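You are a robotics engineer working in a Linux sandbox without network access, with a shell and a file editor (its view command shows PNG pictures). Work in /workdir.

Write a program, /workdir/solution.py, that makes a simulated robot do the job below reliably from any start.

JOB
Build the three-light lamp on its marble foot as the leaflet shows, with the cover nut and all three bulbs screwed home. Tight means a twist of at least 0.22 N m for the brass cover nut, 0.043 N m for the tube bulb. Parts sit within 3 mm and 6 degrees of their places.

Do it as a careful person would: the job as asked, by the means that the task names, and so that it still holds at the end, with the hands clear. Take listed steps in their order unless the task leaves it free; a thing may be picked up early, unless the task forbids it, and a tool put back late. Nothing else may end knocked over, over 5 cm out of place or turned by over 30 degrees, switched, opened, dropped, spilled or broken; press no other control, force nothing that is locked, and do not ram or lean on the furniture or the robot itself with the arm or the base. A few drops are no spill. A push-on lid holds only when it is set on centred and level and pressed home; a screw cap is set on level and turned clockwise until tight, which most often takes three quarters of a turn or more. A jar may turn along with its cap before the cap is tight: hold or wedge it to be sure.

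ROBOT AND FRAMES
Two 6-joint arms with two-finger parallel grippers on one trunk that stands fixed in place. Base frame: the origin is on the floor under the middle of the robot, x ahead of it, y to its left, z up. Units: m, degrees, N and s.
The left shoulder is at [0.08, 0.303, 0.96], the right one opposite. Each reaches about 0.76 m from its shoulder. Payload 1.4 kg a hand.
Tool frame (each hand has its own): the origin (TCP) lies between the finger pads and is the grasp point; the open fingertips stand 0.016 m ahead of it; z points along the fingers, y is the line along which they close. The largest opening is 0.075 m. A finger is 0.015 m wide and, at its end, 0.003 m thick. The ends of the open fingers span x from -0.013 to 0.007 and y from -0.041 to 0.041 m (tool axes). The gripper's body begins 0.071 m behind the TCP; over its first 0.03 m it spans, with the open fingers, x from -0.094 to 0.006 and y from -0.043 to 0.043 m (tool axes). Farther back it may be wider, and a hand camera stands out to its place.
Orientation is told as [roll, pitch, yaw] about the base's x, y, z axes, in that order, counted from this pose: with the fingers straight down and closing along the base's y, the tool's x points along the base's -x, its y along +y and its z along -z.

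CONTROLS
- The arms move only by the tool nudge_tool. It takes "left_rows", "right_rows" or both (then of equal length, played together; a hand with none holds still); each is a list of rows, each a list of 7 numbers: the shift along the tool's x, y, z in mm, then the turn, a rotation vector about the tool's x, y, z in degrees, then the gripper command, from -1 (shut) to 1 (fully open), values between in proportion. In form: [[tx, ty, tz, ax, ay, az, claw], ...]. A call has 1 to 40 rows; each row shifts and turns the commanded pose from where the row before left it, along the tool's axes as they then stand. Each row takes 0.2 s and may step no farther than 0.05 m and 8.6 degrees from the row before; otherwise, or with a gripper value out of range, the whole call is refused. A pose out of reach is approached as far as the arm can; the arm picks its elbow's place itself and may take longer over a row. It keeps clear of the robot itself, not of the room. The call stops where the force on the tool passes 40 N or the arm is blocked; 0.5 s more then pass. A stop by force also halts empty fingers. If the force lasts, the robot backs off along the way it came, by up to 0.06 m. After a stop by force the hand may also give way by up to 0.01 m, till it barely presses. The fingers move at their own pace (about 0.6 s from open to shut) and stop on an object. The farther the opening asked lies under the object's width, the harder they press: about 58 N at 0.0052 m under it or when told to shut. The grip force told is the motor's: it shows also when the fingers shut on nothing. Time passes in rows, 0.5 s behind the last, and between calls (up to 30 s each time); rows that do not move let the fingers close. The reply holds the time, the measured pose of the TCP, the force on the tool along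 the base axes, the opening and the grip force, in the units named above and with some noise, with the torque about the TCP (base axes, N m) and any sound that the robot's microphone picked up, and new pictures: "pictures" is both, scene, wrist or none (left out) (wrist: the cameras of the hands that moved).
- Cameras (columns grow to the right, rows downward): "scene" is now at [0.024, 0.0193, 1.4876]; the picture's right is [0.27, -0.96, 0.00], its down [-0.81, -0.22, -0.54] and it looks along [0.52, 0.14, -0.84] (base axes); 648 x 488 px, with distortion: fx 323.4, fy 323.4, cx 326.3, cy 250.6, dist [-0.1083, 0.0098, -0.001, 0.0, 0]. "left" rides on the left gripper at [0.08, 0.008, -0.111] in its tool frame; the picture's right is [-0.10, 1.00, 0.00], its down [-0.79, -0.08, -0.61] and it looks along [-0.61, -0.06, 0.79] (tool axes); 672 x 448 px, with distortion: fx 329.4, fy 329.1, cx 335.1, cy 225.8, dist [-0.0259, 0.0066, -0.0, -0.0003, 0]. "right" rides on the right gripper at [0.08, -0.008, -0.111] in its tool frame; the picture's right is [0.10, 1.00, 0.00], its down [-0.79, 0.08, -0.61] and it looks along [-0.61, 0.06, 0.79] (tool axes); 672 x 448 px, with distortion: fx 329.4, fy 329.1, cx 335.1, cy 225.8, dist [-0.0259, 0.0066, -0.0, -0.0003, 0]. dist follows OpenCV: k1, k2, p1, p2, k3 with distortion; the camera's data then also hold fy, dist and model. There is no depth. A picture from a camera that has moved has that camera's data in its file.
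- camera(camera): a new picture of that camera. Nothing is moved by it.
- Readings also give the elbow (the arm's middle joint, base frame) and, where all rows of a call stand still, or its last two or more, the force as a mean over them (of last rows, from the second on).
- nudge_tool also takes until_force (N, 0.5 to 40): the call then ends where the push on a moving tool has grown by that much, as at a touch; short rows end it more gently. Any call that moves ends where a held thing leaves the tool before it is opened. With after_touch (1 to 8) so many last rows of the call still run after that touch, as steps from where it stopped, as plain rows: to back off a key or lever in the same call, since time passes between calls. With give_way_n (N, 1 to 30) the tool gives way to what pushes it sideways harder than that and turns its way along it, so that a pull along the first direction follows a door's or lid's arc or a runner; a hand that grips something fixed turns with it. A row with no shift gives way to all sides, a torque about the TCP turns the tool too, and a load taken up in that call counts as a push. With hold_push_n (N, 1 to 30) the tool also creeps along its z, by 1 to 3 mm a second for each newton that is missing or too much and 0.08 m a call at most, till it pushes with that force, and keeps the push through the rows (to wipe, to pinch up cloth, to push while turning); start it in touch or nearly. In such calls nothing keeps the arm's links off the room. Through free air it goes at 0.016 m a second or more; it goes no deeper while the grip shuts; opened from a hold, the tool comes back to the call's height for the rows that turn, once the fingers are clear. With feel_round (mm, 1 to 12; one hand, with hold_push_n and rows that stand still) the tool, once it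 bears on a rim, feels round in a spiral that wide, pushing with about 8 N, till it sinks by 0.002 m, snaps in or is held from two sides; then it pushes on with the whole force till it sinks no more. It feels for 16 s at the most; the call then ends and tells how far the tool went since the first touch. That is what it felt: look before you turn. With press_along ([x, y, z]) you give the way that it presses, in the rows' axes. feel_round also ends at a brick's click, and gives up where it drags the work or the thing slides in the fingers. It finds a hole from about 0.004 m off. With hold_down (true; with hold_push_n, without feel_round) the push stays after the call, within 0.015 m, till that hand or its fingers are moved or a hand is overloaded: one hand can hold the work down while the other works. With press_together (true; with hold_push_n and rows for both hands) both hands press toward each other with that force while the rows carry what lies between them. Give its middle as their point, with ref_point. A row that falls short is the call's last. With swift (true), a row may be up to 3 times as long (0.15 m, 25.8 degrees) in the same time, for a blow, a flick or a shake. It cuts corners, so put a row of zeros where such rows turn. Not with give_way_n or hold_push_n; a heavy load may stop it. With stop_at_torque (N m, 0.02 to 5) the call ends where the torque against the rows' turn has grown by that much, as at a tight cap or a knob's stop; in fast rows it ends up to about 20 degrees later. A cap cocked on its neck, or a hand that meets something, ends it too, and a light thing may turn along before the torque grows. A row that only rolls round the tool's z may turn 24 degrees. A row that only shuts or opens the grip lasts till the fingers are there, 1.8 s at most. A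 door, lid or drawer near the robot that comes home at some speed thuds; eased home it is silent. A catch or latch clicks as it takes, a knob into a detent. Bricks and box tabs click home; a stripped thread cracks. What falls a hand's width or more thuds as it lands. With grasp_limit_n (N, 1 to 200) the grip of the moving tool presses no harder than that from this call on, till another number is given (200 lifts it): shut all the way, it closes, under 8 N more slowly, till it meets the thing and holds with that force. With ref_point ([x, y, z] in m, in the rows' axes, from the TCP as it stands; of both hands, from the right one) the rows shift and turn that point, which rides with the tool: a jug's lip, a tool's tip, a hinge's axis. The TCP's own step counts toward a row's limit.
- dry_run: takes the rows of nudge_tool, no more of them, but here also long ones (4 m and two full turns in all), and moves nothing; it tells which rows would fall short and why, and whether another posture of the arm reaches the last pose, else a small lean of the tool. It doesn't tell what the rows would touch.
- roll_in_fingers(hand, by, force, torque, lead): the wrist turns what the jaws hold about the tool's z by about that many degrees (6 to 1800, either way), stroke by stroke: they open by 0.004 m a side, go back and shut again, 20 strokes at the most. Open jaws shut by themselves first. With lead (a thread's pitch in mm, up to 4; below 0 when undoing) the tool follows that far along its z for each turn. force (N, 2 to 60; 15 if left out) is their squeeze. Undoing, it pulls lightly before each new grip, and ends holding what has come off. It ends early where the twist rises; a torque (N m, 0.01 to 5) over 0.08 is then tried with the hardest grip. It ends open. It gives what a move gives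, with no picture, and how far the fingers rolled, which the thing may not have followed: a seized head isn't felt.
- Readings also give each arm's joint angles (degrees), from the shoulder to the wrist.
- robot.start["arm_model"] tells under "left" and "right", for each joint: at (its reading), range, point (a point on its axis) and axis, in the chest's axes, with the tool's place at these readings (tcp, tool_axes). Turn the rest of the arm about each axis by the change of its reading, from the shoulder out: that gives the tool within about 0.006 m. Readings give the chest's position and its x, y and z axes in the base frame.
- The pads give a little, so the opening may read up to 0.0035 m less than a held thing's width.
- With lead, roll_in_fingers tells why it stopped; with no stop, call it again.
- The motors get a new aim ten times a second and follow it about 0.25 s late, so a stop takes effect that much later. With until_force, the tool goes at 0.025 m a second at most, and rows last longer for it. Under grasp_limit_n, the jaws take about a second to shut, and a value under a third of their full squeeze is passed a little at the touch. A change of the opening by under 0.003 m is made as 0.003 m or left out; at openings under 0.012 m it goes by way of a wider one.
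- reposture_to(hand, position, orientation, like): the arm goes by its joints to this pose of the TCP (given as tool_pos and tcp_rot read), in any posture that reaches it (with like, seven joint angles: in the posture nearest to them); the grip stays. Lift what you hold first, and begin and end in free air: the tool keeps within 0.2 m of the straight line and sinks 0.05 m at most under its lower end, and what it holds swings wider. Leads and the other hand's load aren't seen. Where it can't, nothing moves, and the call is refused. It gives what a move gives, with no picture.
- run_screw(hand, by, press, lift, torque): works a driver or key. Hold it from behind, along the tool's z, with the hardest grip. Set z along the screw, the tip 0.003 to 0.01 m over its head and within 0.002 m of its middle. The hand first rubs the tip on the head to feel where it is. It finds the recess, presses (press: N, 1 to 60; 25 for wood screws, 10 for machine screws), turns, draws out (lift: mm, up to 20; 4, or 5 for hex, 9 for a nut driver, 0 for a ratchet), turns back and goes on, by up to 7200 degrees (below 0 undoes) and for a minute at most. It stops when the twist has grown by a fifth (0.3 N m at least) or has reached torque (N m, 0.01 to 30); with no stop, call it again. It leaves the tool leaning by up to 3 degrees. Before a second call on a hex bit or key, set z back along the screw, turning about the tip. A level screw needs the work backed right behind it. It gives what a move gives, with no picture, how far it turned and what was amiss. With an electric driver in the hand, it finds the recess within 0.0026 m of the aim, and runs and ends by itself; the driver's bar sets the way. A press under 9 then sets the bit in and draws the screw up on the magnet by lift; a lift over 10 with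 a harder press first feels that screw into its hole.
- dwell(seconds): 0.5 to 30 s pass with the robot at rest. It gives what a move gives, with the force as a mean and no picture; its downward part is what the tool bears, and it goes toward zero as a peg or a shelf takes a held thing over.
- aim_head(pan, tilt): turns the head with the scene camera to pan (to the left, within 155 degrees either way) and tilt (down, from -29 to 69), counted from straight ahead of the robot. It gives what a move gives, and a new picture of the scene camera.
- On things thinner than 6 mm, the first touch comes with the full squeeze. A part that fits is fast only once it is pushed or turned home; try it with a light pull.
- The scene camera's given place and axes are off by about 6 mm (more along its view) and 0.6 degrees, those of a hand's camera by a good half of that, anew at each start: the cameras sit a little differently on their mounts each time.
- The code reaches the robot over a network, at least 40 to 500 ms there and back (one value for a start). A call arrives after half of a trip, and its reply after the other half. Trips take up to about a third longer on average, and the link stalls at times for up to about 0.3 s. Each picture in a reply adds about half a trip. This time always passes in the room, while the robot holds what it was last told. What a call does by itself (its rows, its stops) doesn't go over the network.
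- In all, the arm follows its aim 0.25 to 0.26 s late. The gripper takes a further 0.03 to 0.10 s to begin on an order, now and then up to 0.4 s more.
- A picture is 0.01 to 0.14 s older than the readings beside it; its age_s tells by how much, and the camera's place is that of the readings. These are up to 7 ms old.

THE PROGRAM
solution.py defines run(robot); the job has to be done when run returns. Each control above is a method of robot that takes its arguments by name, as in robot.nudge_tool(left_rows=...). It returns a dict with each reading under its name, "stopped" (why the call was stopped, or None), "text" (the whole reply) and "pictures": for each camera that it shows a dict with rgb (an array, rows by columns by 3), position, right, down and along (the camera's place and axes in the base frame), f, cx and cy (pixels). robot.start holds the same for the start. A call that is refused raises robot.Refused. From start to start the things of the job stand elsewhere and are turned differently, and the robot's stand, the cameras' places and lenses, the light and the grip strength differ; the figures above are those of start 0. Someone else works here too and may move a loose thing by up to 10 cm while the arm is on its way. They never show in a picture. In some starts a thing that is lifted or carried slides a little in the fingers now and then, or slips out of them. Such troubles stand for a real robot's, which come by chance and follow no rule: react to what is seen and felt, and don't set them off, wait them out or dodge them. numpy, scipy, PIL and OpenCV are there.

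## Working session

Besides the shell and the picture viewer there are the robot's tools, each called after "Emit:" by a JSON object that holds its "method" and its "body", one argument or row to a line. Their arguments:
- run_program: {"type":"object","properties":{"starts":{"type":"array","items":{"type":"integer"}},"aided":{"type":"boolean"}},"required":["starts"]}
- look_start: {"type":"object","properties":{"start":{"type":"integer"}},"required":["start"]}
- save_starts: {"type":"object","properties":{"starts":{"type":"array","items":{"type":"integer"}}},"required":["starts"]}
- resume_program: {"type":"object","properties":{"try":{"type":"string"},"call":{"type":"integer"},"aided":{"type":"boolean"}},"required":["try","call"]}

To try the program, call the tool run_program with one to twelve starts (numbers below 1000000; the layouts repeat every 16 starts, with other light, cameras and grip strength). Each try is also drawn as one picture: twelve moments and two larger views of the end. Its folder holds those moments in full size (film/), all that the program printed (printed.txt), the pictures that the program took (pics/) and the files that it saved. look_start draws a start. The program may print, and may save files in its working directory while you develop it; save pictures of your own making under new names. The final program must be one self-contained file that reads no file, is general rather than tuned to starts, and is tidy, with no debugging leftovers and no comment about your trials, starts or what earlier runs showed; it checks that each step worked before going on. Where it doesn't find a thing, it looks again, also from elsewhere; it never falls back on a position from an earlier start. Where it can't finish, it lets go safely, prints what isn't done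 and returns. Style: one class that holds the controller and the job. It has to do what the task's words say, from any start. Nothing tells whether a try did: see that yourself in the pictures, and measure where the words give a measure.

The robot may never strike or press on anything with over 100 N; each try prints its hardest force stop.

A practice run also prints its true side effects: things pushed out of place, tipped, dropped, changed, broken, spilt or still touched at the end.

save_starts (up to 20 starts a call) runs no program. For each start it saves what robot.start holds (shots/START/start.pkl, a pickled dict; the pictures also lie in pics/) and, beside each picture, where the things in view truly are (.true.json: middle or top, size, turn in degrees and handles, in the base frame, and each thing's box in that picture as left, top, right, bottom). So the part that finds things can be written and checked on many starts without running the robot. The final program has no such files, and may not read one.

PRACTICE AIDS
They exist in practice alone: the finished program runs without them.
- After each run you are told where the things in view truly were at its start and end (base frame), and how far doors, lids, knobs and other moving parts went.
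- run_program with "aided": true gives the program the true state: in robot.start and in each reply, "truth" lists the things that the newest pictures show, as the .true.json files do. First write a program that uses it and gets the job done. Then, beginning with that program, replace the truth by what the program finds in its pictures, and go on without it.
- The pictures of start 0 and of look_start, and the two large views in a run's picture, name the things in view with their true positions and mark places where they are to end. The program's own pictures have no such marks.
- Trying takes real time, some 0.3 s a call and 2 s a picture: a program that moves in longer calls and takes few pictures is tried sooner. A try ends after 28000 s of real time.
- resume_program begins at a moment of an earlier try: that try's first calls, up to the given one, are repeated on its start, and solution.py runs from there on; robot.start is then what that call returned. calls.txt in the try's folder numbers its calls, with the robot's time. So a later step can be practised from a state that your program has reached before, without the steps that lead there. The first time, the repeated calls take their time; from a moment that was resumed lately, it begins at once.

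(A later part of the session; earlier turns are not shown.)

View /workdir/runs/027_start1/film.png

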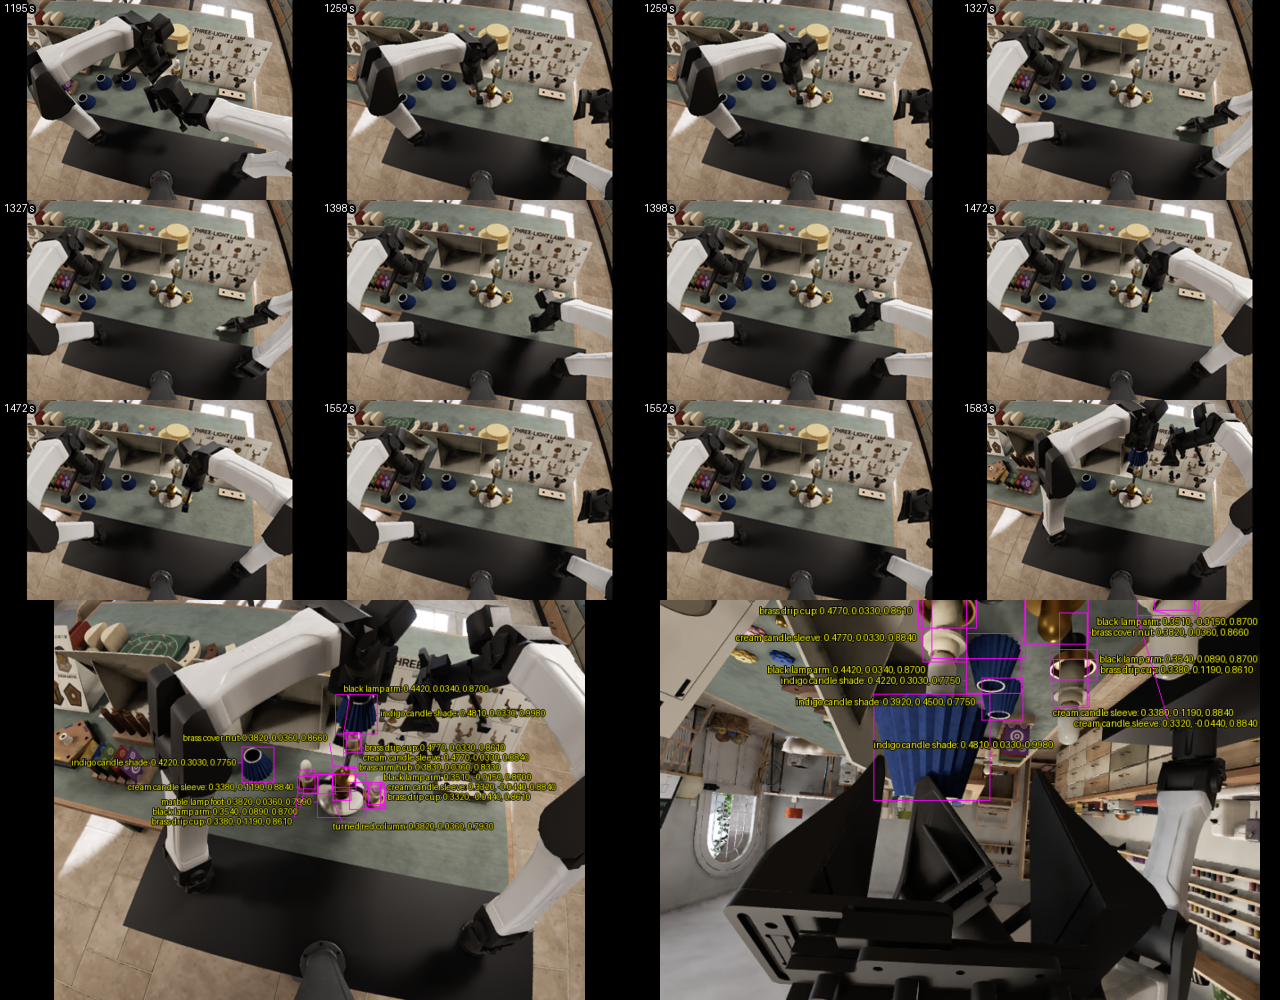

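```bash
cd /workdir && wc -l src/* && cat devrun.py && cat solution.py
```

```text
   302 src/a_head.py
   142 src/b1_shapes.py
   152 src/b2_fit.py
   223 src/b3_find.py
   109 src/b4_plan.py
   201 src/c_ctl.py
    80 src/d_look.py
   286 src/e_plan.py
   201 src/f_skill.py
   170 src/g_hand.py
   120 src/h_job.py
  1986 total
"""dev wrapper: logging, checkpoints, fit pictures"""
import sys,pickle,glob,time,os,traceback
sys.path.insert(0,'/workdir')
exec(compile(''.join(open(f).read() for f in sorted(glob.glob('/workdir/src/*.py'))),'all','exec'))
from devlib import Rec
from mont import tag
np.set_printoptions(precision=1,suppress=True,linewidth=170)
def crop(v,sh,T,others,t,size=300):
    px=project(v,carry(T,sh.corners))[0]
    lo,hi=np.clip(px.min(0),0,v.rgb.shape[1::-1]),np.clip(px.max(0),0,v.rgb.shape[1::-1]);c=(lo+hi)/2;w=max((hi-lo).max()*1.25,30);s=-size/w
    A=np.c_[np.eye(2)*s,size/2-s*c];im=cv2.warpAffine(v.rgb[:,:,::-1].copy(),A,(size,size),flags=cv2.INTER_CUBIC);im=(255*(im/255.)**.65).astype(np.uint8)
    l=outline(v,sh,T,others,100)
    if len(l.points):
        for p in project(v,carry(T,l.points))[0]@A[:,:2].T+A[:,2]: cv2.circle(im,(int(p[0]*16),int(p[1]*16)),14,(0,255,0),-1,cv2.LINE_AA,4)
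    return tag(im,t)
class Dev(LampBuilder):
    def __init__(s,robot,resume=None):
        r=Rec(robot);LampBuilder.__init__(s,r);s._out=open('dev.txt','w');s._k=0;os.makedirs('fits',exist_ok=True);s._t=time.time()
        if resume:
            s.__dict__.update(pickle.load(open(f'/workdir/runs/{resume[0]}/ck_{resume[1]}.pkl','rb')));r._n=resume[1]
    def say(s,*a): print(s.robot._n,*[round(float(x),2) if isinstance(x,float) else np.array(x) if isinstance(x,tuple) else x for x in a],file=s._out,flush=True)
    def mark(s,t):
        s.say('=====',t,'clock',s.reply['clock'],'real',round(time.time()-s._t),'cpu',round(time.process_time()))
        d={k:v for k,v in s.__dict__.items() if k[0]!='_' and k not in('robot','guesses')};d['reply']={k:v for k,v in s.reply.items() if k!='pictures'}
        pickle.dump(d,open(f'ck_{s.robot._n}.pkl','wb'))
    def show(s,views,shape,found,others,t):
        s.say('  fit',t,views[0].hand[0],found.share,round(found.length),found.amounts)
        for v in views[:2]:
            s._k+=1;cv2.imwrite(f'fits/{s.robot._n:04d}_{s._k:04d}.jpg',crop(v,shape,found.T,others,f'{s.robot._n}{v.hand[0]} {t} {found.share:.2f}'))
    def heard(s):
        t=[l for l in s.reply['text'].split('\n') if not l.startswith(('left_','right_','left joints','right joints','chest','head','clock','picture'))]
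        if t: s.say('  !!',t)
LIMIT=3
import sys
sys.path.insert(0,'/workdir')
from devrun import *
def run(robot):
    b=Dev(robot,('026_start1',605))
    try:
        b.work();b.leave();b.mark('end')
    except Exception:
        b.say(traceback.format_exc())
```

```bash
cd /workdir && cat src/c_ctl.py src/f_skill.py
```

```text
# x, y, z in m; heading and tilt in degrees
SURVEY = {
    "left": [(.25, .50, .97, 35, 5), (.33, .60, .97, 10, 15), (.36, .55, .97, -60, 10), (.24, .36, .94, -10, 20),
             (.38, .36, .96, 55, 10), (.38, .32, .95, -50, 35), (.25, .28, 1.0, -85, 0), (.26, .14, .94, -20, 20),
             (.40, .12, .97, -25, 40), (.36, .06, .96, -100, 15), (.28, .10, .98, 30, 0)],
    "right": [(.26, -.08, .97, 10, 10), (.38, -.04, .96, 80, 20), (.40, -.12, .96, 20, 40), (.36, -.14, .97, -45, 0),
              (.24, -.20, .93, 40, 20), (.26, -.28, 1.0, 85, 0), (.38, -.30, .95, 50, 35), (.24, -.33, .94, 0, 15),
              (.36, -.42, .96, 70, 10), (.30, -.48, .97, 25, 25), (.27, -.42, .98, -10, -5)]}


STEM = 3        # the stack of parts on the foot's stem; the stacks 0 to 2 stand on the arms

# in the leaflet's order: the height of each seat over its foot or arm, and how far the part is lowered onto it (mm)
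SEATS = {"column": (23.6, 94.4), "hub": (81.6, 36.4), "arm": (88.6, 14.5), "nut": (103, 15), "cup": (26.3, 53.7),
         "sleeve": (29, 51), "bulb": (66.6, 13.5), "shade": (63, 61.5)}
# how far over its seat a screwed part meets its thread, and how near its seat it is seen when home (mm);
# the squeeze (N), press (mm) and twist (N m) that tighten it; how far the fingers slip round it, if it gives no stop
THREADS = {"nut": Record(start=7.7, home=1.4, squeeze=35, press=12, twist=0.3, slip=np.inf),
           "bulb": Record(start=6, home=1.7, squeeze=11, press=3, twist=0.13, slip=400 * DEG)}
HANGING = turned(np.eye(4), (0, 3 * DEG, 0), (-EYE, 0, 0))      # how an arm hangs till the nut holds it
LIMIT = 8       # setbacks in a row after which the job is given up
SHAKE = np.array([0.8, 0.7, 0.8, 1.3, 1.5, 1.5]) * DEG      # more than friction holds each joint back


def stacks_of(kind):
    return range(3) if COUNTS[kind] == 3 else [STEM]


def seat_on(foot, kind, stack):
    """The pose of a part when it is home, on a foot that stands there."""
    if stack != STEM:
        foot = foot @ upright(0, 0, 0, stack * 120 * DEG) @ pose((PIN + EYE, 0, SEATS["arm"][0] * MM))
    return foot if kind in ("foot", "arm") else foot @ pose(SEATS[kind][0] * MM * UP)


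def mouth_of(kind):
    """The point of a part that goes onto its seat first."""
    return np.array([-EYE * (kind == "arm"), 0, 0])


def first_perch(kind):
    """How a part rests over its seat when it has just been put on."""
    return HANGING if kind == "arm" else pose(THREADS[kind].start * MM * UP) if kind in THREADS else np.eye(4)


def lamp_at(foot, before=None):
    """The shapes and poses of the lamp's parts, up to a kind."""
    kinds = takewhile(lambda kind: kind != before, ["foot", *SEATS])
    return [(SHAPES[kind], seat_on(foot, kind, stack)) for kind in kinds for stack in stacks_of(kind)]


def station(x, y, z, heading, tilt):
    return tool_pose(np.array([x, y, z]), heading * DEG, tilt * DEG)


def eased(count):
    """Shares of a way that starts and ends gently."""
    share = np.arange(1, count + 1) / count
    return share - 0.4 * np.sin(2 * np.pi * share) / (2 * np.pi)


class Setback(Exception):
    """A step didn't work as planned."""


class LampBuilder:
    """The controller and the job."""

    def __init__(self, robot):
        self.robot, self.reply = robot, robot.start
        self.errors = {hand: np.zeros(len(MOUNT_DOUBT)) for hand in HANDS}
        self.level = np.eye(4)
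        self.aim = {hand: self.read_pose(hand) for hand in HANDS}
        self.opening = {hand: 0.075 for hand in HANDS}
        self.parts, self.traces, self.site = [], [], None
        self.setbacks = 0
        self.dice = np.random.default_rng(0)

    # ------------------------------------------------------------ readings and moves

    def read_pose(self, hand):
        T = pose(self.reply[f"{hand}_tool_pos"])
        T[:3, :3] = Rotation.from_euler("xyz", self.reply[f"{hand}_tcp_rot"], degrees=True).as_matrix()
        return T @ FINGERS_DOWN

    def joints(self, hand):
        return np.delete(self.reply[f"{hand}_joint angles"], 2) * DEG

    def width(self, hand):
        return self.reply[f"{hand}_gripper_width"]

    def correction(self, hand, q):
        return self.level @ corrected(hand, q, self.errors[hand])

    def tool(self, hand):
        """Where the tool truly is."""
        return self.correction(hand, self.joints(hand)) @ self.read_pose(hand)

    def goal(self, hand):
        """Where the tool truly comes to rest if nothing is in its way."""
        return self.correction(hand, inverse(hand, self.aim[hand])[0]) @ self.aim[hand]

    def in_motor_terms(self, hand, T):
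        q = inverse(hand, inv(self.level) @ T)[0]
        return inv(self.correction(hand, q - joint_error(hand, q - self.errors[hand][:6], self.errors[hand]))) @ T

    def rebase(self, hand):
        """Counts further moves from where the tool rests, which makes up for friction and load."""
        self.aim[hand] = self.read_pose(hand)

    def play(self, moves, pictures="none", **options):
        """Takes each hand through its poses, one a row; a number among them is a new opening. False if cut short."""
        rows, stride = {hand: [] for hand in moves}, 2.5 if options.get("swift") else 1
        for hand, poses in moves.items():
            for T in poses:
                if np.isscalar(T):
                    self.opening[hand], target = T, self.aim[hand]
                else:
                    target = self.in_motor_terms(hand, T)
                step = inv(self.aim[hand]) @ target
                shift, turn = step[:3, 3] / MM, turn_between(np.eye(4), step)
                count = int(max(norm(shift) / 48, norm(turn) / (8.4 * DEG)) / stride) + 1
                rows[hand] += [np.r_[shift @ pose(turn=turn * k / count)[:3, :3] / count, turn / DEG / count,
                                     min(self.opening[hand] / 0.0375 - 1, 1)].round(4).tolist() for k in range(count)]
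                self.aim[hand] = target
        total = max(map(len, rows.values()))
        for hand in rows:
            rows[hand] += [[0.0] * 6 + rows[hand][-1][6:]] * (total - len(rows[hand]))
        for first in range(0, total, 40):
            self.reply = self.robot.nudge_tool(**{f"{hand}_rows": rows[hand][first:first + 40] for hand in rows},
                                               pictures=pictures if first + 40 >= total else "none", **options)
            self.heard()  #D
            for part in self.parts:
                if part.hand:
                    part.T = self.tool(part.hand) @ inv(part.hold)
            if self.reply["stopped"] or any("out of reach" in key for key in self.reply):
                for hand in rows:
                    self.rebase(hand)
                return False
        return True

    def line(self, start, end, step):
        """Poses along a straight move."""
        shift, turn = end[:3, 3] - start[:3, 3], turn_between(start, end)
        count = int(np.ceil(1.4 * max(norm(shift) / step, norm(turn) / (8 * DEG), 0.1)))
        return [shifted(turned(start, s * turn, start[:3, 3]), s * shift) for s in eased(count)]

    def swing(self, hand, start, end):
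        """Poses along a move in which all joints turn evenly."""
        a, b = inverse(hand, start)[0], inverse(hand, end)[0]
        way = forward(hand, np.linspace(a, b, 9))[0]
        count = 1.4 * 8 * max(max(norm(B[:3, 3] - A[:3, 3]) / 0.045, norm(turn_between(A, B)) / (8 * DEG))
                              for A, B in zip(way, way[1:]))
        return list(forward(hand, a + eased(int(count) + 1)[:, None] * (b - a))[0])

    def glide(self, hand, *stations, step=0.03, rest=0, **options):
        """Straight moves from station to station."""
        poses = [self.goal(hand)]
        for T in stations:
            poses += self.line(poses[-1], T, step)
        return self.play({hand: poses[1:] + poses[-1:] * rest}, **options)

    def grip(self, hand, opening, newtons=200):
        self.play({hand: [opening]}, grasp_limit_n=newtons)
        self.rebase(hand)
        return self.width(hand)

    def travel(self, hand, end, **options):
        """Takes a hand to a pose by a free way."""
        poses = [self.goal(hand)]
        for T in self.plan_route(hand, poses[0], end):
            poses += self.swing(hand, poses[-1], T)
        through = self.play({hand: poses[1:] + poses[-1:]}, **options)
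        self.check_grip(hand)
        if not through:
            raise Setback(f"the {hand} hand was stopped on its way")

    def park(self, hand):
        home = station(0.25, 0.35 * SIDE[hand], 0.98, 0, 10)
        if norm(self.goal(hand)[:3, 3] - home[:3, 3]) > 0.02:
            self.travel(hand, home)

    def shake(self, hand, T):
        """Poses of a dying shake of all joints about T, which leaves none held back by friction but hardly moves the tool."""
        q = inverse(hand, T)[0]
        ways = SHAKE * (2 * np.indices([2] * 6).reshape(6, -1).T - 1)
        way = ways[norm((forward(hand, q + ways)[0] - T)[:, :3, 3] * (1, 1, 2)).argmin()]
        return list(forward(hand, q + np.outer([1, -0.85, 0.7, -0.55, 0.4, -0.25, 0.1, 0], way))[0])

    def settle(self, hand, T, within):
        """Brings the tool to rest at T."""
        for _ in range(3):
            if not self.play({hand: self.line(self.goal(hand), T, 0.01) + self.shake(hand, T)}):
                raise Setback(f"the {hand} hand was stopped")
            miss = self.tool(hand)[:3, 3] - T[:3, 3]
            self.say("settle", hand, miss / MM, turn_between(T, self.tool(hand)) / DEG)  #D
            if norm(miss * (1, 1, 0.4)) < within and norm(turn_between(T, self.tool(hand))) < within / 0.05:
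                break
            self.rebase(hand)

    # ------------------------------------------------------------ keeping track of things

    def lamp(self, but=None):
        return [part for part in self.parts if part.stack is not None and part is not but]

    def stacked(self, stack, but=None):
        return [part for part in self.lamp(but) if part.stack == stack]

    def mounted(self, kind, stack):
        return next((part for part in self.stacked(stack) if part.kind == kind), None)

    def seat(self, kind, stack):
        return seat_on(self.site, kind, stack)

    def move_lamp(self, move):
        self.site = move @ self.site
        for part in self.lamp():
            part.T = self.seat(part.kind, part.stack) @ part.perch

    def fit_parts(self, views, parts, free, start=np.eye(4)):
        """The move that lays some of the lamp's parts on what the views show."""
        shape = joined([(SHAPES[part.kind], part.T) for part in parts])
        others = [(SHAPES[part.kind], (np.eye(4) if part.stack is None else start) @ part.T)
                  for part in self.parts if not any(part is member for member in parts)]
        found = search(views, shape, start, free, others)
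        self.show(views, shape, found, others, f"parts{len(parts)}")  #D
        return found

    def follow_lamp(self, views, but=None):
        """Finds where the lamp now stands: work on it may have shifted or turned it."""
        self.move_lamp(upright(*self.site[:2, 3], TABLE, yaw_of(self.site)) @ inv(self.site))
        parts, middle = self.lamp(but), self.site[:3, 3]
        keyed, tries = any(part.kind in SYMMETRY for part in parts), []
        free = freedom(middle, np.diag([3, 3, 1.5]) * MM, [2 * keyed * DEG * UP])
        for view, yaw in [(view, 0) for view in views] + [(views[-1], yaw) for yaw in range(-60, 60, 8) if keyed]:
            tries.append(self.fit_parts([view], parts, free, turned(np.eye(4), yaw * DEG * UP, middle)))
            if not yaw and tries[-1].share > 0.45 and tries[-1].length > 150:
                break
        found = max(tries, key=lambda found: found.share * min(found.length, 150))
        self.say("lamp", (carry(found.T, middle) - middle) / MM, yaw_of(found.T) / DEG, found.share, len(tries))  #D
        if found.share < 0.33:
            self.lose(self.mounted("foot", STEM), "isn't where it was")
        self.move_lamp(found.T)

    def fit_stack(self, view, stack, but=None):
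        parts = self.stacked(stack, but)
        keyed = any(part.kind in SYMMETRY for part in parts)
        return self.fit_parts([view], parts, freedom(self.seat("foot", stack)[:3, 3], np.diag([2, 2, 1.2]) * MM,
                                                     np.diag([0.6, 0.6, 1.5 * keyed]) * DEG))

    def fit_held(self, views, part, slack=1.0):
        tool = self.tool(part.hand)
        axes = slack * tool[:3, :3].T
        turns = list(axes * np.array([[1.2], [3], [1.2]]) * DEG) + [3 * DEG * part.T[:3, 2]] * (part.kind in SYMMETRY)
        free = freedom(tool[:3, 3], axes * np.array([[2], [0.8], [2]]) * MM, turns)
        found = search(views, SHAPES[part.kind], part.T, free, self.shapes(part))
        self.show(views, SHAPES[part.kind], found, self.shapes(part), f"held {part.kind}")  #D
        return found

    def fit_near(self, view, parts, move, point):
        """Makes a move of some parts exact round a point."""
        shape = joined([(SHAPES[part.kind], move @ part.T) for part in parts], point, 0.034)
        found = fit([view], shape, np.eye(4), freedom(point, 0.5 * MM * np.eye(3), 0.5 * DEG * np.eye(3)), self.shapes(*parts), reach=1.6)
        shape.corners = shape.spots  #D
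        self.show([view], shape, found, self.shapes(*parts), "near")  #D
        return found.T @ move

    def note_hold(self, part, T):
        self.say("hold moved", part.kind, (inv(self.tool(part.hand)) @ T)[:3, 3] / MM - inv(part.hold)[:3, 3] / MM,  #D
                 turn_between(part.T, T) @ self.tool(part.hand)[:3, :3] / DEG)  #D
        part.T, part.hold = T, inv(T) @ self.tool(part.hand)

    def sight(self, part, stack, mouth, views):
        """Finds how a held part stands to the stack under it. Each camera counts most across its line of sight."""
        weight, pull = np.diag(np.repeat([10 * MM, 10 * DEG], 3) ** -2), np.zeros(6)
        self.follow_lamp(views)
        for view in views:
            below, held = self.fit_stack(view, stack), self.fit_held([view], part)
            if min(below.share, held.share) > 0.35:
                at = carry(held.T, mouth)
                stand = self.fit_near(view, self.stacked(stack), below.T, at - 0.01 * UP)
                T = inv(stand) @ self.fit_near(view, [part], held.T @ inv(part.T), at + 0.005 * UP) @ part.T
                point, ray = carry(part.T, mouth), unit(carry(part.T, mouth) - view.T[:3, 3])
                free = np.vstack([below.free, held.free])
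                free = np.vstack([np.c_[free[:, :3] + np.cross(free[:, 3:], point), free[:, 3:]], np.r_[1.2 * MM * ray, 0, 0, 0],
                                  np.diag([0.15 * MM] * 3 + [0.3 * DEG] * 3)])
                own = np.linalg.inv(free.T @ free)
                miss = np.r_[carry(T, mouth) - point, turn_between(part.T, T)]
                self.say("sight", view.hand, miss[:3] / MM, miss[3:] / DEG, np.sqrt((free ** 2).sum(0)[:3]) / MM)  #D
                weight, pull = weight + own, pull + own @ miss
        miss = np.linalg.solve(weight, pull)
        self.note_hold(part, shifted(turned(part.T, miss[3:], carry(part.T, mouth)), miss[:3]))

    def held(self, hand):
        return next((part for part in self.parts if part.hand == hand), None)

    def lose(self, part, why):
        """Strikes a thing off the list, to be looked for."""
        self.parts = [other for other in self.parts if other is not part]
        self.traces.append(part.T[:3, 3])
        raise Setback(f"the {part.kind} {why}")

    def check_grip(self, hand):
        if (part := self.held(hand)) and self.width(hand) < min(0.6 * part.width, part.width - 5 * MM):
            self.lose(part, "slipped out of the fingers")

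    def check_hold(self, part, view):
        """Finds how a thing now sits in the fingers."""
        self.check_grip(part.hand)
        found = self.fit_held([view], part)
        if found.share < 0.55:
            found = max(found, self.fit_held([view], part, 3), key=lambda found: found.share)
        if found.share > 0.35:
            self.note_hold(part, found.T)

    def check_resting(self, part, view):
        """Finds how a thing now rests where it was last seen."""
        others = self.shapes(part)
        found = locate([view], part.kind, part.T, 3 * MM, others)
        self.show([view], SHAPES[part.kind], found, others, f"rest {part.kind}")  #D
        self.say("rests", part.kind, (found.T - part.T)[:3, 3] / MM)  #D
        if found.share < 0.42:
            self.lose(part, "isn't where it was")
        part.T = found.T

    def fit_seated(self, part, views, lean=0.0):
        """A mounted part's pose over its seat, by the view that shows it best."""
        tries = []
        for view in views:
            below = self.fit_stack(view, STEM if part.kind == "arm" else part.stack, but=part).T
            others = [(SHAPES[other.kind], below @ other.T) for other in self.lamp(part)]
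            free = freedom(carry(below @ part.T, mouth_of(part.kind)), np.diag([1.5, 1.5, 2.5 + 15 * lean]) * MM,
                           np.diag([lean, lean, 2 * DEG * (part.kind in SYMMETRY)]))
            found = search([view], SHAPES[part.kind], below @ part.T, free, others)
            self.show([view], SHAPES[part.kind], found, others, "seated")  #D
            found.T = inv(below @ self.seat(part.kind, part.stack)) @ found.T
            self.say("seated", found.T[:3, 3] / MM, lean_of(found.T) / DEG, found.share, round(found.length))  #D
            tries.append(found)
        return max(tries, key=lambda found: found.share * min(found.length, 300) ** 0.5)

    def check_seat(self, part, views):
        """Makes sure that a part sits where it was put. Returns how far a screwed part has still to go."""
        self.follow_lamp(views, but=part)
        found = self.fit_seated(part, views)
        if found.share < 0.45:
            found = max(found, self.fit_seated(part, views, 10 * DEG), key=lambda found: found.share)
        if found.share < 0.35:
            self.lose(part, "isn't on its seat")
        height = found.T[2, 3]
        if height - first_perch(part.kind)[2, 3] > 3 * MM or lean_of(found.T) > 8 * DEG:
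            part.T, part.stack = self.seat(part.kind, part.stack) @ found.T, None
            raise Setback(f"the {part.kind} isn't down on its seat")
        if part.kind in THREADS:
            part.perch = pose(height * UP)
        if part.kind == "nut" and height < MM:
            for stack in range(3):
                self.mounted("arm", stack).perch = np.eye(4)
        return height

    def add_mounted(self, kind, stack):
        """Looks whether a lost part has come down on its seat."""
        part = Record(kind=kind, hand=None, stack=stack, cleared=True, tight=kind not in THREADS, perch=first_perch(kind))
        part.T = self.seat(kind, stack) @ part.perch
        if views := self.look_at(carry(part.T, SHAPES[kind].middle), 25 * DEG, 0.2, 2):
            self.follow_lamp(views)
            part.T = self.seat(kind, stack) @ part.perch
            if any((found := self.fit_seated(part, views, lean)).share > 0.55 and found.length > 100 for lean in (0, 10 * DEG)):
                self.parts.append(part)
                self.check_seat(part, views)

    def look_at(self, point, rise, distance, looks):
        """Views of a point from several sides, by the hands that are empty."""
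        views, bearings = [], []
        for _ in range(looks):
            plans = {hand: self.plan_view(hand, point, rise, distance, bearings) for hand in HANDS if not self.held(hand)}
            hand = min(plans, key=lambda hand: plans[hand].cost + 4 * (point[1] * SIDE[hand] < 0))
            if np.isfinite(plans[hand].cost):
                self.opening[hand] = 0.075
                bearings.append(plans[hand].bearing)
                with suppress(Setback):
                    self.travel(hand, plans[hand].T, pictures="wrist")
                    views.append(self.view(hand))
        return views

    def seek(self):
        """Looks for what is missing: where it was last, on its seat, then all over the table."""
        near = [np.r_[trace[:2], TABLE] for trace in self.traces]
        spots = [np.array([x, y, TABLE]) for y in np.arange(-0.4, 0.8, 0.16) for x in (0.28, 0.46)]
        views, self.traces = [], []
        for points, looks in ((near, 3), (spots, 1)):
            views += [view for point in points for view in self.look_at(point, 45 * DEG, 0.27, looks)]
            if views:
                self.add_missing(views, self.region & np.any([norm(MAP - point[:2]) < 0.2 for point in points], 0), all_rests)
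            if points is near and self.mounted("foot", STEM):
                kind, stack = self.open_places()[0]
                if kind in self.missing() and not self.mounted(kind, stack):
                    self.add_mounted(kind, stack)
            if not self.missing().keys() - {"block"}:
                return
        raise Setback(f"can't find {', '.join(self.missing())}")
```

```bash
cd /workdir && cat src/g_hand.py src/h_job.py
```

```text
    # ------------------------------------------------------------ taking and putting

    def close_on(self, part, hand, index, check):
        """Brings an open hand to a hold and shuts it. `check` finds the thing anew in a picture."""
        holds = HOLDS[part.kind]
        self.opening[hand] = holds.opening[index]
        self.travel(hand, part.T @ holds.T[index] @ pose((0, 0, -BACK)), pictures="wrist")
        check(part, self.view(hand))
        self.settle(hand, part.T @ holds.T[index] @ pose((0, 0, -0.025)), 1.5 * MM)
        check(part, self.look(hand))
        tool = part.T @ holds.T[index]
        self.glide(hand, tool, step=0.008)
        if norm(self.tool(hand)[:3, 3] - tool[:3, 3]) > 6 * MM:
            raise Setback(f"the fingers met something beside the {part.kind}")
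        width = self.grip(hand, 0, SQUEEZE[part.kind])
        self.say("gripped", part.kind, hand, holds.tilt[index] / DEG, (inv(tool) @ self.tool(hand))[:3, 3] / MM,  #D
                 (width - holds.width[index]) / MM, self.reply[f"{hand}_grasp_force"])  #D
        return -6 * MM < width - holds.width[index] < 3 * MM

    def attach(self, part, hand, index):
        hold = inv(part.T) @ self.tool(hand)
        part.hold = hold @ pose((0, (inv(hold) @ HOLDS[part.kind].T[index])[1, 3], 0))
        part.hand, part.hold_index, part.width = hand, index, self.width(hand)

    def take(self, part, hand, index):
        """Picks a thing up from where it rests."""
        self.park(OTHER[hand])
        if not self.close_on(part, hand, index, self.check_resting):
            raise Setback(f"the {part.kind} wasn't between the fingers")
        self.attach(part, hand, index)
        self.glide(hand, shifted(self.goal(hand), (BACK + DROOP.get(part.kind, 0)) * UP), step=0.015, pictures="wrist")
        self.rebase(hand)
        self.check_hold(part, self.view(hand))

    def draw_back(self, hand, opening, **options):
        self.grip(hand, opening)
        self.glide(hand, self.goal(hand) @ pose((0, 0, -BACK)), step=0.02, **options)

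    def set_down(self, part, T):
        hand = part.hand
        self.travel(hand, shifted(T, 0.04 * UP) @ part.hold, pictures="wrist")
        self.check_hold(part, self.view(hand))
        self.settle(hand, shifted(T, 0.014 * UP) @ part.hold, 2 * MM)
        self.glide(hand, shifted(T, -(4 * MM + DROOP.get(part.kind, 0)) * UP) @ part.hold, step=0.004)
        self.say("set down", (part.T - T)[:3, 3] / MM, turn_between(T, part.T) / DEG, self.reply[f"{hand}_force"])  #D
        part.hand, part.T = None, shifted(T, (part.T - T)[:3, 3] * (1, 1, 0))
        self.draw_back(hand, HOLDS[part.kind].opening[part.hold_index], pictures="wrist")
        self.check_resting(part, self.view(hand))

    def hand_over(self, part, leg):
        giver, taker = part.hand, OTHER[part.hand]

        def check(part, view):
            self.check_grip(giver)
            self.check_hold(part, view)

        self.travel(giver, leg.T @ part.hold, pictures="wrist")
        self.check_hold(part, self.view(giver))
        if not self.close_on(part, taker, leg.next_hold, check):
            raise Setback(f"the {taker} hand missed the {part.kind}")
        opening = HOLDS[part.kind].opening[part.hold_index]
        self.attach(part, taker, leg.next_hold)
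        self.draw_back(giver, opening)
        self.check_hold(part, self.look(taker))
        self.park(giver)

    def mount(self, part, stack):
        """Lowers a held part onto its seat, with both cameras looking on."""
        hand, helper, kind = part.hand, OTHER[part.hand], part.kind
        under, entry = STEM if kind == "arm" else stack, SEATS[kind][1] * MM
        stop, mouth = first_perch(kind)[2, 3] * (kind in THREADS), mouth_of(kind)
        turn, cost = self.best_turn(part, self.seat(kind, stack))
        if not np.isfinite(cost):
            raise Setback(f"the {kind} can't be brought to its seat as it is held")

        def over(height, x=0.0, y=0.0):
            return self.seat(kind, stack) @ pose((x, y, height)) @ turn @ part.hold

        def miss():
            return (inv(self.seat(kind, stack)) @ part.T @ np.r_[mouth, 1])[:3] - mouth

        def feel_round(rim):
            turns = np.arange(24) * 55 * DEG
            spiral = np.linspace(1.5, 4.5, 24)[:, None] * MM * np.c_[np.cos(turns), np.sin(turns)]
            self.play({hand: [over(rim + MM)] + [over(rim - 3.5 * MM, *at) for at in spiral]
                       + [over(rim - depth * MM) for depth in (4, 7, 10)]})
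            self.say("spiral", (miss() - rim * UP) / MM, self.reply[f"{hand}_force"])  #D

        self.travel(hand, over(entry + 0.025))
        point = carry(self.seat(kind, stack), mouth + entry * UP)
        sight_line = point - carry(self.tool(hand), CAMERA)
        watch = self.plan_view(helper, point, 22 * DEG, 0.19, [np.arctan2(sight_line[1], sight_line[0])],
                               [part, *self.stacked(under)], [over(0), over(0) @ pose((0, 0, -BACK))])
        if np.isfinite(watch.cost):
            self.opening[helper] = 0.075
            self.travel(helper, watch.T)
        self.settle(hand, over(entry + 0.01), 2 * MM)
        for attempt in range(4):
            for _ in range(3):
                self.check_grip(hand)
                self.sight(part, under, mouth, [self.look(hand), self.look(helper)])
                before = miss()
                self.say("miss", miss() / MM)  #D
                self.settle(hand, over(entry + 4 * MM), 0.7 * MM)
                if norm(before[:2]) < 4 * MM:
                    break
            self.glide(hand, shifted(self.goal(hand), -13 * MM * self.seat(kind, stack)[:3, 2]), step=0.003)
            self.say("entered", (miss() - entry * UP) / MM, self.reply[f"{hand}_force"])  #D
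            if miss()[2] > entry - 4 * MM:
                feel_round(entry)
            if miss()[2] < entry - 4 * MM:
                self.glide(hand, over(stop - 5 * MM), step=0.007)
                self.say("lowered", miss() / MM, self.reply[f"{hand}_force"])  #D
                if miss()[2] > stop + 4 * MM:
                    feel_round(miss()[2])
                    self.glide(hand, over(stop - 5 * MM), step=0.007)
                if miss()[2] < stop + 4 * MM:
                    break
            self.look(hand), self.look(helper)  #D
            self.glide(hand, over(entry + 0.01), step=0.008)
            self.settle(hand, over(entry + 8 * MM), 2 * MM)
        else:
            raise Setback(f"the {kind} doesn't go on")
        self.check_grip(hand)
        part.stack, part.tight, part.perch = stack, kind not in THREADS, first_perch(kind)
        part.hand, part.T = None, self.seat(kind, stack) @ part.perch
        self.draw_back(hand, HOLDS[kind].opening[part.hold_index], pictures="wrist")
        self.check_seat(part, [self.view(hand), self.look(helper)])

    def tighten(self, part):
        """Turns a nut or a bulb clockwise, stroke by stroke, till it is seen home and goes no farther."""
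        thread, (hand, hold, sweep) = THREADS[part.kind], self.plan_strokes(part)
        width = GRIPS[part.kind][0][1] * MM
        opening, lowest, stops, idle, beyond = width + 18 * MM, np.inf, 0, 0, 0

        def at(angle, press=0.0):
            return self.seat(part.kind, part.stack) @ upright(0, 0, part.perch[2, 3] - press * MM, -angle) @ hold

        self.park(OTHER[hand])
        self.opening[hand] = opening
        self.travel(hand, at(0) @ pose((0, 0, -BACK)), pictures="wrist")
        self.check_seat(part, [self.view(hand)])
        self.settle(hand, at(0) @ pose((0, 0, -0.025)), 1.5 * MM)
        self.glide(hand, at(0), step=0.008, pictures="wrist")
        while True:
            height = self.check_seat(part, [self.view(hand)])
            home = height < thread.home * MM
            if height < lowest - 0.7 * MM:
                lowest, idle = height, 0
            part.tight = home and (stops >= 2 or beyond > thread.slip)
            if part.tight or stops > 3 or idle > 720 * DEG:
                break
            self.play({hand: [at(0), 0.0]}, grasp_limit_n=thread.squeeze)
            if abs(self.width(hand) - width) > 4 * MM:
                raise Setback(f"the {part.kind} isn't between the fingers")
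            angles = np.linspace(0, sweep, int(sweep / (8 * DEG)) + 2)[1:]
            free = self.play({hand: [at(angle, thread.press * min(1, angle / (25 * DEG))) for angle in angles] + [at(sweep)]},
                             stop_at_torque=thread.twist)
            angle = -turn_between(at(0), self.tool(hand))[2]
            stops, idle, beyond = 0 if free else stops + 1, idle + max(angle, 20 * DEG), home * (beyond + angle)
            self.say("stroke", angle / DEG, stops, self.width(hand) / MM, (self.tool(hand) - at(angle))[:3, 3] / MM, self.reply[f"{hand}_force"], self.reply[f"{hand}_moment"] @ UP * 100)  #D
            self.grip(hand, opening)
            self.say("opened", (self.tool(hand) - at(angle))[:3, 3] / MM)  #D
            back = [at(share * angle) for share in 1 - eased(int(abs(angle) / (14 * DEG)) + 2)]
            self.play({hand: back + back[-1:]}, swift=True, pictures="wrist")
            self.say("back", (self.tool(hand) - at(0))[:3, 3] / MM)  #D
        self.draw_back(hand, opening)
        if not part.tight:
            raise Setback(f"the {part.kind} doesn't come tight")

    # ------------------------------------------------------------ the job

    def follow(self, part, leg):
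        """Takes a thing, if it isn't held yet, and does a leg of its way that ends off the lamp."""
        if not np.isfinite(leg.cost):
            raise Setback(f"no way to move the {part.kind}")
        self.say("leg", part.kind, leg.way, leg.hand, leg.cost)  #D
        if not part.hand:
            self.take(part, leg.hand, leg.hold)
        if leg.way == "table":
            self.set_down(part, leg.T)
        elif leg.way == "air":
            self.hand_over(part, leg)

    def clear(self, part):
        """Moves a part out of the lamp's way."""
        starts = self.start_holds(part)
        ends = {hand: np.where(HOLDS[part.kind].builds, 0, np.inf) for hand in HANDS}
        part.cleared = True
        self.follow(part, self.best_leg(self.plan_relays(part, starts, ends, lamp_at(self.site)), starts))

    def place_foot(self, foot):
        if norm(foot.T[:2, 3] - self.site[:2, 3]) > 0.02 and not self.lamp():
            starts, room, legs = self.start_holds(foot), self.room(but=[foot]), []
            for hand, start in starts.items():
                ends = self.hold_costs(hand, "foot", self.site, BACK, room, building=True).reshape(-1, 36)
                tilts, spins = np.divmod(start.index, 36)
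                turns = np.arange(-17, 19)
                costs = start.costs[:, None] + ends[tilts[:, None], (spins[:, None] + turns) % 36] + (turns / 9) ** 2
                k, turn = np.unravel_index(costs.argmin(), costs.shape)
                legs.append(Record(way="table", hand=hand, hold=k, cost=costs.min(), T=self.site @ SPINS[turns[turn]]))
            self.follow(foot, self.best_leg(legs, starts))
        foot.stack, foot.perch, foot.tight = STEM, np.eye(4), True
        self.move_lamp(pose(foot.T[:3, 3] - self.site[:3, 3]))

    def bring(self, kind, stack):
        """Does the next leg of the way of a part to its seat."""
        parts = [part for part in self.loose(kind) if part.hand] or self.loose(kind)
        seat = self.seat(kind, stack)
        ends = self.end_holds(parts[0], seat)
        for detours in (False, True):
            leg, part = min([(self.plan_move(part, seat, ends, detours), part) for part in parts], key=lambda pair: pair[0].cost)
            if leg.cost < 6:
                break
        self.follow(part, leg)
        if leg.way == "direct":
            self.mark(f"mount {kind} {stack}")  #D
            self.mount(part, stack)

    def open_places(self):
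        """The kinds and stacks of the parts that aren't home yet, in the leaflet's order, far arms first."""
        stacks = sorted(range(3), key=lambda stack: -round(self.seat("arm", stack)[0, 3], 1)) + [STEM]
        return [(kind, stack) for kind in ["foot", *SEATS] for stack in stacks
                if stack in stacks_of(kind) and not ((part := self.mounted(kind, stack)) and part.tight)]

    def next_step(self):
        kind, stack = self.open_places()[0]
        self.mark(f"{kind} {stack}")  #D
        if self.traces or not (self.mounted(kind, stack) or self.loose(kind)):
            self.seek()
        elif part := self.mounted(kind, stack):
            self.tighten(part)
        elif kind != "foot":
            self.bring(kind, stack)
        else:
            foot = self.loose("foot")[0]
            parts = [part for part in self.parts if part.kind in SEATS and not (foot.hand or self.lamp())]
            part = next((part for part in parts if part.hand), None) or next(
                (part for part in parts if not part.cleared and self.in_the_way(part)), None)
            self.clear(part) if part else self.place_foot(foot)

    def recover(self):
        """Brings empty hands away from whatever they were at."""
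        for hand in HANDS:
            if not self.held(hand) and self.opening[hand] < 0.07:
                self.draw_back(hand, max(self.opening[hand], self.width(hand) + 0.02))
                self.grip(hand, 0.075)

    def leave(self):
        """Puts down what is still held, and takes the hands clear."""
        for hand in HANDS:
            with suppress(Setback):
                if part := self.held(hand):
                    self.clear(part)
            with suppress(Setback):
                self.park(hand)

    def work(self):
        left = np.inf
        while self.open_places() and self.setbacks < LIMIT:
            try:
                self.next_step()
            except (Setback, self.robot.Refused) as setback:
                print(f"Setback: {setback}.")
                self.say("SETBACK", setback)  #D
                self.setbacks += 1
                self.recover()
            if len(self.open_places()) < left:
                self.setbacks, left = 0, len(self.open_places())

    def build(self):
        self.survey()
        for _ in range(2):
            with suppress(Setback):
                if self.missing().keys() - {"block"}:
                    self.seek()
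        if not self.loose("foot"):
            print("Not done: the lamp's foot wasn't found.")
            return
        self.site = self.plan_site()
        self.work()
        self.leave()
        self.mark("end")  #D
        left = Counter(kind for kind, _ in self.open_places())
        print("Not done: " + ", ".join(f"{count} x {kind}" for kind, count in left.items()) if left else "The lamp is built.")


def run(robot):
    LampBuilder(robot).build()
```

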